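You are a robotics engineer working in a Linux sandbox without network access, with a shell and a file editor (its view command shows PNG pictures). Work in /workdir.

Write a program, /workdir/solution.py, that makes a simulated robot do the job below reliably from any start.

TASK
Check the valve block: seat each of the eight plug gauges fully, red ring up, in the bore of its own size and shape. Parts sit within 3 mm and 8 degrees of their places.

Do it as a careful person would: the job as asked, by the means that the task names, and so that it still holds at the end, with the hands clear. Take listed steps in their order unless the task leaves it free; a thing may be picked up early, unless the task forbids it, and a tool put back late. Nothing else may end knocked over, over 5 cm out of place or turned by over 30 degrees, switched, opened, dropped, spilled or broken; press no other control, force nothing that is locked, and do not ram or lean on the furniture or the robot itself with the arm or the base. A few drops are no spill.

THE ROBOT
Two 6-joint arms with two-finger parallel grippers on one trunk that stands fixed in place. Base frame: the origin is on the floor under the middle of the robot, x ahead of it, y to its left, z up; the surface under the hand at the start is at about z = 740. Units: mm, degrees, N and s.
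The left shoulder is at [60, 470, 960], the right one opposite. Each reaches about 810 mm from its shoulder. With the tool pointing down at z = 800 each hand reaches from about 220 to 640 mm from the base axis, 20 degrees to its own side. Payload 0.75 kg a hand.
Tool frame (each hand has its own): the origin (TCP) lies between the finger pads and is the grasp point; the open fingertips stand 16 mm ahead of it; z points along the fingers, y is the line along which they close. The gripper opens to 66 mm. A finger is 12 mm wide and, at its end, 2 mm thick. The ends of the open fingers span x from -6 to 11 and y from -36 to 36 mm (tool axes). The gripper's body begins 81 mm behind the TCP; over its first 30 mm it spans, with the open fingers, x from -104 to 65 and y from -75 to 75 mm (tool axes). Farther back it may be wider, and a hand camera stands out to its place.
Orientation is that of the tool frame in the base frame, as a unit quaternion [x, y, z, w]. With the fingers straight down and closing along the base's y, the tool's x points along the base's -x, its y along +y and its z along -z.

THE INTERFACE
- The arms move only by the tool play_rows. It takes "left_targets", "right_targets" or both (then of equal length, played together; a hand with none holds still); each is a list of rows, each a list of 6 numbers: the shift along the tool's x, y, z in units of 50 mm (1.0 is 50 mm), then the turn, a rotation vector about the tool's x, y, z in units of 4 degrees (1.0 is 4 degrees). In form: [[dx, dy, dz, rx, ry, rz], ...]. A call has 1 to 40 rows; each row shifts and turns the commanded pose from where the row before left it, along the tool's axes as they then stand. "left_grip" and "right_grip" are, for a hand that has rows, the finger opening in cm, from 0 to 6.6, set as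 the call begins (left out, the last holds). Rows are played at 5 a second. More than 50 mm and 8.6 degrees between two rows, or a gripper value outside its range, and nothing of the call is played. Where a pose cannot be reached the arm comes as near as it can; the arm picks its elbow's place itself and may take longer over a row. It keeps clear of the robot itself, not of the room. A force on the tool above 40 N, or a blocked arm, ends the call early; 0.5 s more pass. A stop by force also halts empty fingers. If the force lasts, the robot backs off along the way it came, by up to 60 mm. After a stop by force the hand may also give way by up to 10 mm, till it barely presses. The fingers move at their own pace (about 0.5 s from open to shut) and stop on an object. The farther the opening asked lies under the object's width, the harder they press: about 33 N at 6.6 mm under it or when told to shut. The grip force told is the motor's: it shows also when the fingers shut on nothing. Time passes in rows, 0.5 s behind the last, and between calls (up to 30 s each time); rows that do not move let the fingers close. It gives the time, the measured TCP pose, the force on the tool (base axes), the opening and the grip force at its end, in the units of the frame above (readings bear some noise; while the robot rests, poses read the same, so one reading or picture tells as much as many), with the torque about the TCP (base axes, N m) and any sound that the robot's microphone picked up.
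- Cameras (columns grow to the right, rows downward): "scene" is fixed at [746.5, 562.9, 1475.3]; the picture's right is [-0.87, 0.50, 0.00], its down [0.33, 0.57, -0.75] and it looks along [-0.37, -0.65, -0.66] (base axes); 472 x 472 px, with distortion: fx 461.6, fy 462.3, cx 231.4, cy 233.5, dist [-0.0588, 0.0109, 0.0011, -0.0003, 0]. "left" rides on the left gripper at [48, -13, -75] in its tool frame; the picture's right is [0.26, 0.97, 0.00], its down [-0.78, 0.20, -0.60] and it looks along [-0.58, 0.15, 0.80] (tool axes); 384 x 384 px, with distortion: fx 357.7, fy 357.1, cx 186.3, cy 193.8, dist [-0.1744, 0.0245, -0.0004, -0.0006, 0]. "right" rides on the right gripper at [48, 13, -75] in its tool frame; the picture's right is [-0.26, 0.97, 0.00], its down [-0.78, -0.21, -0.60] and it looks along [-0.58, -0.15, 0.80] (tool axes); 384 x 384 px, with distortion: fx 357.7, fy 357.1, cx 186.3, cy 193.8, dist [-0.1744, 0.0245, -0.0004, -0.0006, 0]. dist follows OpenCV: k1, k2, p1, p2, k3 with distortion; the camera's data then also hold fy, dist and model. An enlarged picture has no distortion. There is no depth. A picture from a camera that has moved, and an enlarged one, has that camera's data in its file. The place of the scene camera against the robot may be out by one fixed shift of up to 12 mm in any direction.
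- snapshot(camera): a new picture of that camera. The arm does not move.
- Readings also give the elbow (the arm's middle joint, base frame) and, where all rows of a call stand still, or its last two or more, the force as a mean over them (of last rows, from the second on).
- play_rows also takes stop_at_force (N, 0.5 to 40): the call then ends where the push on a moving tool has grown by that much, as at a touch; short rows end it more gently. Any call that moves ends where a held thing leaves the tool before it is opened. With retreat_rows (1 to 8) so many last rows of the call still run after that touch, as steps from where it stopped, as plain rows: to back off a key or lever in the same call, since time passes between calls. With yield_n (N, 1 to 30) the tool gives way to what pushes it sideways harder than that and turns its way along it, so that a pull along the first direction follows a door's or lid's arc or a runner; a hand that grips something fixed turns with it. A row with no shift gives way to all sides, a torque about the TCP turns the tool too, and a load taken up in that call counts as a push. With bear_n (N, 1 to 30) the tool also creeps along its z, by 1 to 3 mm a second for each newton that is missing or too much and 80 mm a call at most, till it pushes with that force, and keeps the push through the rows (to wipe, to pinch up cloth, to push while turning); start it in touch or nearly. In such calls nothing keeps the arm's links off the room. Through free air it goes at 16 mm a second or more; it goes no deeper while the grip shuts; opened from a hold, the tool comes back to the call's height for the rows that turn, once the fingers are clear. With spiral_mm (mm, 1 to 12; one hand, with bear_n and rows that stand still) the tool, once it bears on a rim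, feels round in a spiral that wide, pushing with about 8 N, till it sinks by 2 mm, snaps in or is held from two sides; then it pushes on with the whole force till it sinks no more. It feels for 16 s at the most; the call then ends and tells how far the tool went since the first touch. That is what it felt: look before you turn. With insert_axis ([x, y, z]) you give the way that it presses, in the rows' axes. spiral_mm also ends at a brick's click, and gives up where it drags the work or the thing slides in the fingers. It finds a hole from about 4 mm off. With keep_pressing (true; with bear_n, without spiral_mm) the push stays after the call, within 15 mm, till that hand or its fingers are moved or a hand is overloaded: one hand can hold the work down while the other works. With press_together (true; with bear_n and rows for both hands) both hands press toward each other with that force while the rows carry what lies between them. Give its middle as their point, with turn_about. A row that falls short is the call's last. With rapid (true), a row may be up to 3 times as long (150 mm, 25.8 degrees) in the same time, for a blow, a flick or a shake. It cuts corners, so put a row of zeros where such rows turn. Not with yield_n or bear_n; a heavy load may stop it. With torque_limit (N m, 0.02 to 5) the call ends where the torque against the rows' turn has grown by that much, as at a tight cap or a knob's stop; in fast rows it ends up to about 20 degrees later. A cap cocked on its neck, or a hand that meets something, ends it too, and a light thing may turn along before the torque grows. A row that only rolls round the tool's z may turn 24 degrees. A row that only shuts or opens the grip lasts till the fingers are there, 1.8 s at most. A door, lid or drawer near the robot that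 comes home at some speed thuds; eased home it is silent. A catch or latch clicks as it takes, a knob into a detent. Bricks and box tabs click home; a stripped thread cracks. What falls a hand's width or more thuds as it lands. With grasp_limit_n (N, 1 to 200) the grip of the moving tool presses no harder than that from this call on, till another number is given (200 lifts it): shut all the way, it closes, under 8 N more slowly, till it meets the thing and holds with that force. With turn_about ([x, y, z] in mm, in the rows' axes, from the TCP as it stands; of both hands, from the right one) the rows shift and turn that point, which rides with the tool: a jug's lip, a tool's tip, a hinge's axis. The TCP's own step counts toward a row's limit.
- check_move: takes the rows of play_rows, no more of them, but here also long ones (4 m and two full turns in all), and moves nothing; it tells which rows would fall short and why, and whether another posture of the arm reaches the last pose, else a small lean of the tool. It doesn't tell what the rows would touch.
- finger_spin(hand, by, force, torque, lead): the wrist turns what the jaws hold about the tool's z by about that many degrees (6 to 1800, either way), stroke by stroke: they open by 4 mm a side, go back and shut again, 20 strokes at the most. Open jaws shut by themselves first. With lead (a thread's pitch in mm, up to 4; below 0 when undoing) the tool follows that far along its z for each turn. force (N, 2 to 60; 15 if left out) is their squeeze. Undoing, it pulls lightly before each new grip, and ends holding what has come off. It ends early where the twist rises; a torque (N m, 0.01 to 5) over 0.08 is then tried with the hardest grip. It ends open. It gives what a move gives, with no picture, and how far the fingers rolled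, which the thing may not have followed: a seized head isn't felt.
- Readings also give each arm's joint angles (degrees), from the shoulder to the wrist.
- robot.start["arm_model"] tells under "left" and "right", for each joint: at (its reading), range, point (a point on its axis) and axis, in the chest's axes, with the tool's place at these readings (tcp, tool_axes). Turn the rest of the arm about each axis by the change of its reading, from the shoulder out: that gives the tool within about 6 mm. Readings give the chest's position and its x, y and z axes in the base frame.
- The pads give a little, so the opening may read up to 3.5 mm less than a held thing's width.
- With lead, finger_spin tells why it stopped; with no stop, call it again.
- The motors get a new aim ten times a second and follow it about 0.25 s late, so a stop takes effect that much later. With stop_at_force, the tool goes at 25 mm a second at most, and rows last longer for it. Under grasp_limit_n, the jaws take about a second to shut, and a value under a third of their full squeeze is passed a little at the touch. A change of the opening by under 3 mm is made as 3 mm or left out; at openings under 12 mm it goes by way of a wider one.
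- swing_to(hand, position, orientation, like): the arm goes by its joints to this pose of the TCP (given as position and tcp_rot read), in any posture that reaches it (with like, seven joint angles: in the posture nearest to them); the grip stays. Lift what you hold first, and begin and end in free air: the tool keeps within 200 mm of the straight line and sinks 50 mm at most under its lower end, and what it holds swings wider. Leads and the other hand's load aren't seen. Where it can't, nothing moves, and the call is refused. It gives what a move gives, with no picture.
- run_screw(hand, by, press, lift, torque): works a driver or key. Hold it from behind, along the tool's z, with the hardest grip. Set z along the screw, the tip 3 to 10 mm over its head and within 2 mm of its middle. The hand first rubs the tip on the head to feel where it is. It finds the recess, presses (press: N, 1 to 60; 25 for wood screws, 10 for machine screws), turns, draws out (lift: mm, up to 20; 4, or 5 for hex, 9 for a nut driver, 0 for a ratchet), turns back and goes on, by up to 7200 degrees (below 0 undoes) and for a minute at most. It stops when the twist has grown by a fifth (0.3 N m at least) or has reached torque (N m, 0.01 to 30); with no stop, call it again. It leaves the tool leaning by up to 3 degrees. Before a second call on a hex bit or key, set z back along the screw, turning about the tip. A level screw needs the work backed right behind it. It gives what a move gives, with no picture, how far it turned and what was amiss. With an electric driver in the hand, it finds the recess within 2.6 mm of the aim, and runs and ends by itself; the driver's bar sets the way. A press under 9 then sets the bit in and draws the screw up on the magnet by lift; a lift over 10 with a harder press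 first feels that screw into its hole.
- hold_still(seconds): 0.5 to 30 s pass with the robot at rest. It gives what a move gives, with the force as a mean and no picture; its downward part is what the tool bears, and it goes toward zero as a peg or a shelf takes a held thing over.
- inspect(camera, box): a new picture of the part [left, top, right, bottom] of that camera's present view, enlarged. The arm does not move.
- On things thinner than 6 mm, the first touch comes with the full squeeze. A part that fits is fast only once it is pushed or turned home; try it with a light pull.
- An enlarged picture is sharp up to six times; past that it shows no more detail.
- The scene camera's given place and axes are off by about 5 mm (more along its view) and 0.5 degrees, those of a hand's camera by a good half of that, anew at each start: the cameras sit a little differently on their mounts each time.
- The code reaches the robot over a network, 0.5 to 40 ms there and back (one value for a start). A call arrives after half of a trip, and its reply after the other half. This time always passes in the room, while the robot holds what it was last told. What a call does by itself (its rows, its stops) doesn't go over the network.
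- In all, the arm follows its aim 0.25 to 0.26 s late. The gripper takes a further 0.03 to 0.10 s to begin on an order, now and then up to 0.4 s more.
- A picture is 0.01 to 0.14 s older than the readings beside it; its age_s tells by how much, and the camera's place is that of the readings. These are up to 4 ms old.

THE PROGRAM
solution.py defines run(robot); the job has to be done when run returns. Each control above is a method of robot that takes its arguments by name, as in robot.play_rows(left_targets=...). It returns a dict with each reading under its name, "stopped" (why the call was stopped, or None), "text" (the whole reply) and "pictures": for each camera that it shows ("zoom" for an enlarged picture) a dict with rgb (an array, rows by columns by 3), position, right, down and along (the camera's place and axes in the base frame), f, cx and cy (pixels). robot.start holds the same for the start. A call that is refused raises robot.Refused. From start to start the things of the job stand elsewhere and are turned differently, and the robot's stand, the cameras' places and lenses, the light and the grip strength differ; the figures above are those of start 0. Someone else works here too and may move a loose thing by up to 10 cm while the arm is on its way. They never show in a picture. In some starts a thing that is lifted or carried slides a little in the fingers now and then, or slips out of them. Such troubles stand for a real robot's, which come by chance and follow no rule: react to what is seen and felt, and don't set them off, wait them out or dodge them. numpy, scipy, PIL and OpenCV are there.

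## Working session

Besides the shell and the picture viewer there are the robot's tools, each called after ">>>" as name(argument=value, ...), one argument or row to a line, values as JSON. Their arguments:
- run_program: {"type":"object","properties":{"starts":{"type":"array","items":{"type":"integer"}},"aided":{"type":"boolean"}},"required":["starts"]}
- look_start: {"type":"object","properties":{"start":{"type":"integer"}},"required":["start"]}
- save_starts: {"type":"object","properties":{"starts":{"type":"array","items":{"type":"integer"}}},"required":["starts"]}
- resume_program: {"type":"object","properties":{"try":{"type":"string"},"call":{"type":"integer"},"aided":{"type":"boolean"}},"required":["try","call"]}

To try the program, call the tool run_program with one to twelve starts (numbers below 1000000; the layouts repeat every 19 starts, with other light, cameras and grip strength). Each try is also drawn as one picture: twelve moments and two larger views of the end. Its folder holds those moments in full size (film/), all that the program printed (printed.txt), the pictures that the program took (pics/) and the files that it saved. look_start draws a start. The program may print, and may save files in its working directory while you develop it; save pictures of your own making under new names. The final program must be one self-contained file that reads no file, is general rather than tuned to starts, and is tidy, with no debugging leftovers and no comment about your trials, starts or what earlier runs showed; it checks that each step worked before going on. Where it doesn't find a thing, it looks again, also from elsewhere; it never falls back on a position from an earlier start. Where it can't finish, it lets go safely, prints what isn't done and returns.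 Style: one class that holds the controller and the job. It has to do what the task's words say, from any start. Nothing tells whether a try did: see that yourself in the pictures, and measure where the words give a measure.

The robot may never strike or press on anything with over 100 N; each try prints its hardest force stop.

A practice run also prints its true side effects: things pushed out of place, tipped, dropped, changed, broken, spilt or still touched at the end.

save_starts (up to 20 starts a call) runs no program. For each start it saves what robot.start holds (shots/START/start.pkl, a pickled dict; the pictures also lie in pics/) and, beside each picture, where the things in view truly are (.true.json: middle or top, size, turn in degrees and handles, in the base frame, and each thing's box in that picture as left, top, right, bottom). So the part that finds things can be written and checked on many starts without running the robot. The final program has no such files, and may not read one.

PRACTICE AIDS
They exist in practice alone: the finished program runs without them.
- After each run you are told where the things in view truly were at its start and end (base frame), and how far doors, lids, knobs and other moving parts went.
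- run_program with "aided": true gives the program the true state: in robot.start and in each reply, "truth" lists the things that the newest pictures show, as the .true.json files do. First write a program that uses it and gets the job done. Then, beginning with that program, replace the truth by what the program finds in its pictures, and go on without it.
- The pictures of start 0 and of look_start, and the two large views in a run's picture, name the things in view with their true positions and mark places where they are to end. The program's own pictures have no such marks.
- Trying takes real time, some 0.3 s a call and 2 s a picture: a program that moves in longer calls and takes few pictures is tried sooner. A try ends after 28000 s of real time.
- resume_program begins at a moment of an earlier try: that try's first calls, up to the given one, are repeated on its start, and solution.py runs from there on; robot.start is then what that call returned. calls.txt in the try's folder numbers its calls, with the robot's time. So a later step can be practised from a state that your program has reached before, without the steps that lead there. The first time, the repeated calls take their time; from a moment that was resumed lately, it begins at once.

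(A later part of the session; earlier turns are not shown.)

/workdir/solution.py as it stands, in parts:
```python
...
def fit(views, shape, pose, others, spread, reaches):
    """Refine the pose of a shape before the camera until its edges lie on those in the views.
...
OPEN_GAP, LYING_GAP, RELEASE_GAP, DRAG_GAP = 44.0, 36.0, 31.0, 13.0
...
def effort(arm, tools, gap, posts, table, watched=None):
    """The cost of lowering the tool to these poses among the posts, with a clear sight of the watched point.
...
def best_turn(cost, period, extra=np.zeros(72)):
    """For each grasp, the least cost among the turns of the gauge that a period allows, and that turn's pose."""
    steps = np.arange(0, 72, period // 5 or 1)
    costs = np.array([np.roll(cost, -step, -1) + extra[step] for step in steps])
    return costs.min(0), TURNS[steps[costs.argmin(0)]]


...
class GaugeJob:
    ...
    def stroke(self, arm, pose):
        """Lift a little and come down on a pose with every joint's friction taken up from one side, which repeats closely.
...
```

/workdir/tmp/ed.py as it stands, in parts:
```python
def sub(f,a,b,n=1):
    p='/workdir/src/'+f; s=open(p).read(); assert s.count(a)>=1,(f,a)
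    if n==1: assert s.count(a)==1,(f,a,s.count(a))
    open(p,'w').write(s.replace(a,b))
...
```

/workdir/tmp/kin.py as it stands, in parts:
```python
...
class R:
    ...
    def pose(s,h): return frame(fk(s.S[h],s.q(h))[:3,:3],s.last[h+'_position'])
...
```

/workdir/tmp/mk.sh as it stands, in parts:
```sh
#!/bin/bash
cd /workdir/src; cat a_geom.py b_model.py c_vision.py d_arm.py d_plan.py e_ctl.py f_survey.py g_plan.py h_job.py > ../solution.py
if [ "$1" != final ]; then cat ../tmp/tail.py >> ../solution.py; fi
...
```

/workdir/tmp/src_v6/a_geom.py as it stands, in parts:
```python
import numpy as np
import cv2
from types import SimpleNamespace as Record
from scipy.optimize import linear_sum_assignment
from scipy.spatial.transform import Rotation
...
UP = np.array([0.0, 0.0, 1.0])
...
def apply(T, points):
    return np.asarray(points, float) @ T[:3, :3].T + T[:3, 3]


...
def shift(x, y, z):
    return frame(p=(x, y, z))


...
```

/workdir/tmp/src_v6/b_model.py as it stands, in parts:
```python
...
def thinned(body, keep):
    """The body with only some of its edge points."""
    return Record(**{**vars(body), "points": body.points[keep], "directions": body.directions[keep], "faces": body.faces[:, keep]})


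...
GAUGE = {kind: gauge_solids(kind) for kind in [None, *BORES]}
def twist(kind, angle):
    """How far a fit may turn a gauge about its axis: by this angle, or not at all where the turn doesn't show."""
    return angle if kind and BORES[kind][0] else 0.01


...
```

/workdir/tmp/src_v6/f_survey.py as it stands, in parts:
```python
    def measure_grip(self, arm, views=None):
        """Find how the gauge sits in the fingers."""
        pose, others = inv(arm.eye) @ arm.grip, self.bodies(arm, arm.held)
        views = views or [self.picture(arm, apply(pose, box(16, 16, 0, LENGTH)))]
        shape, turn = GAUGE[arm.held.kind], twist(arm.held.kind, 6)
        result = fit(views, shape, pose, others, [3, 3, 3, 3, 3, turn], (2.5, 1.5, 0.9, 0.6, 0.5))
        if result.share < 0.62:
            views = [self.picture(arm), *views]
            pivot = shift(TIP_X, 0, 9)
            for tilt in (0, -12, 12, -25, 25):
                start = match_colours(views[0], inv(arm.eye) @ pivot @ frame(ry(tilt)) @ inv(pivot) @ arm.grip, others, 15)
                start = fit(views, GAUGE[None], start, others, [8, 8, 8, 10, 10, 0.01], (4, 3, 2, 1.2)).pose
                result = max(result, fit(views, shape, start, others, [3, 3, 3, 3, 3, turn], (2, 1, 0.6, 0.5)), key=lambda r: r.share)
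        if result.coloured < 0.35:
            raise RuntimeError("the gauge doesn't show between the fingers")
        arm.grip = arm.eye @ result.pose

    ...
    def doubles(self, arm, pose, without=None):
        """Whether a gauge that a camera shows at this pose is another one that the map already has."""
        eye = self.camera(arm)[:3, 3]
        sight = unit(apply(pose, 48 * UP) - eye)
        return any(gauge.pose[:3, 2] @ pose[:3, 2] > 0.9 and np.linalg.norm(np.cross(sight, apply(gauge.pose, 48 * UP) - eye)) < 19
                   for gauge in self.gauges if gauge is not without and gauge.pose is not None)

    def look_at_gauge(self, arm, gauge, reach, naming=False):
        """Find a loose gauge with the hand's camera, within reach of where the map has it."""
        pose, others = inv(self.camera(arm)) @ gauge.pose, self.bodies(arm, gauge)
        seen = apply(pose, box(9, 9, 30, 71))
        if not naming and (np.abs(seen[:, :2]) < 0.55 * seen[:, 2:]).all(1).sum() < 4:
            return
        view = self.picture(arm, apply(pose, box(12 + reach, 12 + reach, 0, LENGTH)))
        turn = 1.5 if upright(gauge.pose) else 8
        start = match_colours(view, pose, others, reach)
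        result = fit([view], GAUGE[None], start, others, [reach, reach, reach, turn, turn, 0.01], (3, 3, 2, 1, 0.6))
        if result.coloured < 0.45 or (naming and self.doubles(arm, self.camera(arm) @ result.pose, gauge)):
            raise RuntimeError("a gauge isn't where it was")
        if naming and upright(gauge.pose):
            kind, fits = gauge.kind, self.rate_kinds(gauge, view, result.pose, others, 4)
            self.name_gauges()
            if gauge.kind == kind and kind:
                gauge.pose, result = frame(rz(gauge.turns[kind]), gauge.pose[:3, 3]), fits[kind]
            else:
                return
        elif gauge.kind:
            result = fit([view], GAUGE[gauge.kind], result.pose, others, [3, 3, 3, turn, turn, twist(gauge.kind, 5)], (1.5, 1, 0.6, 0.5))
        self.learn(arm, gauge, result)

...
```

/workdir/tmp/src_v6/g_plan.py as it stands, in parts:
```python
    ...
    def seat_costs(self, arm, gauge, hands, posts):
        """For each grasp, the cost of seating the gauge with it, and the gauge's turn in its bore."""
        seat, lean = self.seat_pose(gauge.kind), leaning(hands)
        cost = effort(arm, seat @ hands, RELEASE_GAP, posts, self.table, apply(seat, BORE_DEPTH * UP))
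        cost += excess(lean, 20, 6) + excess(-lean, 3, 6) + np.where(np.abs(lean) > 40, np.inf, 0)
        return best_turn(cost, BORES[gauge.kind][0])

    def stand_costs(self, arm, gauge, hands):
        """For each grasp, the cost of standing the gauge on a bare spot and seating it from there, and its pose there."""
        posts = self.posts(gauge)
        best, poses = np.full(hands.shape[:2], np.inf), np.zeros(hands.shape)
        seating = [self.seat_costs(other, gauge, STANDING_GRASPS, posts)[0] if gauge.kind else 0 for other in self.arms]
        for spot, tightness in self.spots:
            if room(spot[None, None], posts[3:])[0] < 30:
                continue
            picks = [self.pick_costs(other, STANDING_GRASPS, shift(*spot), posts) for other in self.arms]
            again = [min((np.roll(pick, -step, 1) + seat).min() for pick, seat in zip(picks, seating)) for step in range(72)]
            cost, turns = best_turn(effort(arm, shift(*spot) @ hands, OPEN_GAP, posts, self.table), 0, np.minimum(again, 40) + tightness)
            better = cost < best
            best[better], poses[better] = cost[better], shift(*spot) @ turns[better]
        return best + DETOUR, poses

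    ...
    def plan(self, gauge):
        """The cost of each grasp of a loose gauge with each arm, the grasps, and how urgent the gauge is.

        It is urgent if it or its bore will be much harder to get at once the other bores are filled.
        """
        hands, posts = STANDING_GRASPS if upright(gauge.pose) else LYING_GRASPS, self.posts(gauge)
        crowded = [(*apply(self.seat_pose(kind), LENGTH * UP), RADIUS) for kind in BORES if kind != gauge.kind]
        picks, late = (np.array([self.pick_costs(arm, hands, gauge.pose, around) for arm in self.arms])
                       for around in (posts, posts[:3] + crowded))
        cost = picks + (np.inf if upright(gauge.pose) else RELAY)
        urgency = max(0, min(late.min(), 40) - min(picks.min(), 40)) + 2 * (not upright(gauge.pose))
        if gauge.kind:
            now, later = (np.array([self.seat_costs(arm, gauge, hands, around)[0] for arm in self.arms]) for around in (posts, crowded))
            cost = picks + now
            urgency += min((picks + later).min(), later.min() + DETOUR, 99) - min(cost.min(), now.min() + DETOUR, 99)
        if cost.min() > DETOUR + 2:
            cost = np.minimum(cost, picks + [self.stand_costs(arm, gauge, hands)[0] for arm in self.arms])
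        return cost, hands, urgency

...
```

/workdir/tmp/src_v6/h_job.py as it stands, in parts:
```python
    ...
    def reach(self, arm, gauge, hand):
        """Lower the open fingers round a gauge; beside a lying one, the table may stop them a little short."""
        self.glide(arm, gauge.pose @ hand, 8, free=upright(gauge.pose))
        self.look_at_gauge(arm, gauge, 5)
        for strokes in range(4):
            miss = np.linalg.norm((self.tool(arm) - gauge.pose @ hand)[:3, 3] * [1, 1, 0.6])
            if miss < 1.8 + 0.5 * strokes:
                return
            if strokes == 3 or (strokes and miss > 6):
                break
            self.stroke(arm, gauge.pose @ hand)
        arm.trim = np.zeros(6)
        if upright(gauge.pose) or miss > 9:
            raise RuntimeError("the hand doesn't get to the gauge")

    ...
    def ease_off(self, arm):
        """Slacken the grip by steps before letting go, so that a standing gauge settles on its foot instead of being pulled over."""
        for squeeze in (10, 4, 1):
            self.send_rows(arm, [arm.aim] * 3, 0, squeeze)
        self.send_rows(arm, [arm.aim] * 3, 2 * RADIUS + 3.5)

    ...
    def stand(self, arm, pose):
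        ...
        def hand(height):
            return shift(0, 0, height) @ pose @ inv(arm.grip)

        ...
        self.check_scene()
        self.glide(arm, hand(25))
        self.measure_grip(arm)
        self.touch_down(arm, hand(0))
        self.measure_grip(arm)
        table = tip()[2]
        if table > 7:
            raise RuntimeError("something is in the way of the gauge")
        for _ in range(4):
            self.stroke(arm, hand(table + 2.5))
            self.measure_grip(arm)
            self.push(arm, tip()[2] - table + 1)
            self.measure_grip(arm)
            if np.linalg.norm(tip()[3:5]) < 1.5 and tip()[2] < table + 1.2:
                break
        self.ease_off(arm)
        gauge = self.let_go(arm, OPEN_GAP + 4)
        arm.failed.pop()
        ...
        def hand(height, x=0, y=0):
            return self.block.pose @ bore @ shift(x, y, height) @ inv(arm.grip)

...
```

```bash
cd /workdir/tmp; cat > tidy1.py <<'E'
from ed import *
sub('a_geom.py','''import numpy as np
import cv2
from types import SimpleNamespace as Record
from scipy''','''"""Seats eight plug gauges, red ring up, in the bores of a valve block.

The scene camera maps the table. The hands' cameras tell the gauges apart by their ends and, by fitting edge models to
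the block, the gauge and the fingers, measure how far the soft arms truly are from their readings. A gauge that can't
be seated as it was taken is stood on the table and taken again.
"""
from types import SimpleNamespace as Record

import cv2
import numpy as np
from scipy''')
sub('b_model.py','''    return Record(**{**vars(body), "points": body.points[keep], "directions": body.directions[keep], "faces": body.faces[:, keep]})
''','''    edges = {"points": body.points[keep], "directions": body.directions[keep], "faces": body.faces[:, keep]}
    return Record(**{**vars(body), **edges})
''')
sub('f_survey.py','''                result = max(result, fit(views, shape, start, others, [3, 3, 3, 3, 3, turn], (2, 1, 0.6, 0.5)), key=lambda r: r.share)
''','''                rival = fit(views, shape, start, others, [3, 3, 3, 3, 3, turn], (2, 1, 0.6, 0.5))
                result = max(result, rival, key=lambda result: result.share)
''')
sub('f_survey.py','''        return any(gauge.pose[:3, 2] @ pose[:3, 2] > 0.9 and np.linalg.norm(np.cross(sight, apply(gauge.pose, 48 * UP) - eye)) < 19
                   for gauge in self.gauges if gauge is not without and gauge.pose is not None)
''','''        known = [gauge.pose for gauge in self.gauges if gauge is not without and gauge.pose is not None]
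        return any(other[:3, 2] @ pose[:3, 2] > 0.9 and np.linalg.norm(np.cross(sight, apply(other, 48 * UP) - eye)) < 19
                   for other in known)
''')
sub('f_survey.py','''            result = fit([view], GAUGE[gauge.kind], result.pose, others, [3, 3, 3, turn, turn, twist(gauge.kind, 5)], (1.5, 1, 0.6, 0.5))
''','''            spread = [3, 3, 3, turn, turn, twist(gauge.kind, 5)]
            result = fit([view], GAUGE[gauge.kind], result.pose, others, spread, (1.5, 1, 0.6, 0.5))
''')
sub('g_plan.py','''            cost, turns = best_turn(effort(arm, shift(*spot) @ hands, OPEN_GAP, posts, self.table), 0, np.minimum(again, 40) + tightness)
''','''            placing = effort(arm, shift(*spot) @ hands, OPEN_GAP, posts, self.table)
            cost, turns = best_turn(placing, 0, np.minimum(again, 40) + tightness)
''')
sub('g_plan.py','''            now, later = (np.array([self.seat_costs(arm, gauge, hands, around)[0] for arm in self.arms]) for around in (posts, crowded))
''','''            now, later = (np.array([self.seat_costs(arm, gauge, hands, around)[0] for arm in self.arms])
                          for around in (posts, crowded))
''')
sub('h_job.py','''"""Slacken the grip by steps before letting go, so that a standing gauge settles on its foot instead of being pulled over."""''',
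 '''"""Slacken the grip by steps, so that a standing gauge settles on its foot while the fingers still steady it."""''')
sub('h_job.py','''            for strokes in range(4):
                self.stroke(arm, hand(2.5, x, y))''','''            for _ in range(4):
                self.stroke(arm, hand(2.5, x, y))''')
E
python3 tidy1.py; ./mk.sh final; cd ..; grep -n -B3 -A2 '^# ------\|^    # ------' solution.py | head -120; sed -n 925,940p solution.py
```

```text
1596 solution.py
69-    return rz(azimuth) @ ry(180 - lean)
70-
71-
72:# ---------------------------------------------------------------- shapes
73-
74-STEEL, RED, GREEN, DARK = 0, 1, -1, 2
--
224-BLOCK = block_solids()
225-
226-
227:# ---------------------------------------------------------------- pictures
228-
229-def prepare(picture):
--
501-        merit[np.linalg.norm(table.grid - table.grid[best], axis=2) < 55] = -np.inf
502-    return spots
503-
504:# ---------------------------------------------------------------- arms
505-
506-JOINTS = [0, 1, 3, 4, 5, 6]
--
598-    return frame(left @ right, picture["position"])
599-
600-
601:# ---------------------------------------------------------------- grasps
602-
603-TURNS = np.array([frame(rz(turn)) for turn in range(0, 360, 5)])
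--
709-    return OPEN_GAP if upright(pose) else LYING_GAP
710-
711-
712:# ---------------------------------------------------------------- the job
713-
714-class GaugeJob:
--
728-            arm.aim = arm.q
729-            arm.eye = inv(forward(arm, arm.q)) @ lens_pose(robot.start["pictures"][arm.name])
730-
731:    # ------------------------------------------------------------ moving
732-
733-    def take_reading(self, reply):
--
863-            self.travel(arm, parking_pose(arm, self.scene[:3, 3]))
864-            arm.parked = True
865-
866:    # ------------------------------------------------------------ looking
867-
868-    def picture(self, arm, points=None):
--
1081-        result = fit([view], GAUGE[gauge.kind], pose, self.bodies(arm, gauge), spread, (3, 2, 1.2, 0.7))
1082-        return result.coloured > 0.4 and (inv(pose) @ result.pose)[2, 3] < 3
1083-
1084:    # ------------------------------------------------------------ surveying
1085-
1086-    def check_seated(self):
--
1209-            if all(np.linalg.norm(place - other) > 20 for other in self.clutter):
1210-                raise RuntimeError("something on the table has moved")
1211-
1212:    # ------------------------------------------------------------ planning
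1213-
1214-    def seat_pose(self, kind):
--
1334-                                 for posts in ([], self.posts(gauge)[3:]))
1335-                choices.append((0.05 * cost.min() + hemmed - alone - urgency + tries, step, arm, gauge, hand, gap))
1336-        return min(choices, key=lambda choice: choice[0])[1:] if choices else None
1337:    # ------------------------------------------------------------ handling
1338-
1339-    def approach(self, arm, gauge, hand, gap):
--
1531-        if not gauge.seated:
1532-            raise RuntimeError("the gauge isn't down in its bore")
1533-
1534:    # ------------------------------------------------------------ the whole job
1535-
1536-    def holder(self):
        riding += [(body, inv(arm.eye) @ arm.grip) for body in GAUGE[arm.held.kind]] if arm.held else []
        shown[shown] = np.isinf(first_hit(riding, seen[shown] / seen[shown][:, 2:])[0])
        sight = points[:, None] + rays[:, :, None] / rays[:, :, None, 2:] * np.linspace(8, 64, 8)[:, None]
        shown[shown] = room(sight[shown], self.posts(without)[3:]) > 0
        return poses[(shown @ weights / weights.sum() - cost).argmax()]

    def measure_grip(self, arm, views=None):
        """Find how the gauge sits in the fingers."""
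        pose, others = inv(arm.eye) @ arm.grip, self.bodies(arm, arm.held)
        views = views or [self.picture(arm, apply(pose, box(16, 16, 0, LENGTH)))]
        shape, turn = GAUGE[arm.held.kind], twist(arm.held.kind, 6)
        result = fit(views, shape, pose, others, [3, 3, 3, 3, 3, turn], (2.5, 1.5, 0.9, 0.6, 0.5))
        if result.share < 0.62:
            views = [self.picture(arm), *views]
            pivot = shift(TIP_X, 0, 9)
            for tilt in (0, -12, 12, -25, 25):
```

```bash
cd /workdir; echo >> src/c_vision.py; echo >> src/g_plan.py; tmp/mk.sh final; python3 - <<'E'
s=open('/workdir/solution.py').read().split('\n')
# blank-line conventions
for i,l in enumerate(s):
    if (l.startswith('def ') or l.startswith('class ') or l.startswith('# ---')):
        j=i-1
        if s[j].startswith('#'): continue
        n=0
        while s[j]=='' : n+=1;j-=1
        if n!=2 and not s[j].startswith('# ---'): print(i+1,n,l)
    if l.startswith('    def ') or l.startswith('    # ---'):
        n=0;j=i-1
        while s[j]=='' : n+=1;j-=1
        if n!=1 and '"""' not in s[j]: print(i+1,n,l)
    if l!=l.rstrip(): print('trail',i+1)
E
tmp/mk.sh dev; cat tmp/sm.sh
```

```text
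1598 solution.py
1688 solution.py
python3 /workdir/tmp/sum.py $1 | sed 's/\[!! \(pick\|play\) the gauge has left the fingers\]//g; s/!! play the \(left\|right\) arm doesn.t get where it should/ASTRAY/g; s/\[  G None[^]]*\]//g'; grep -H "   ASTRAY" /workdir/runs/$1*/trace.txt | cut -c15-330 | head -${2:-6}
```

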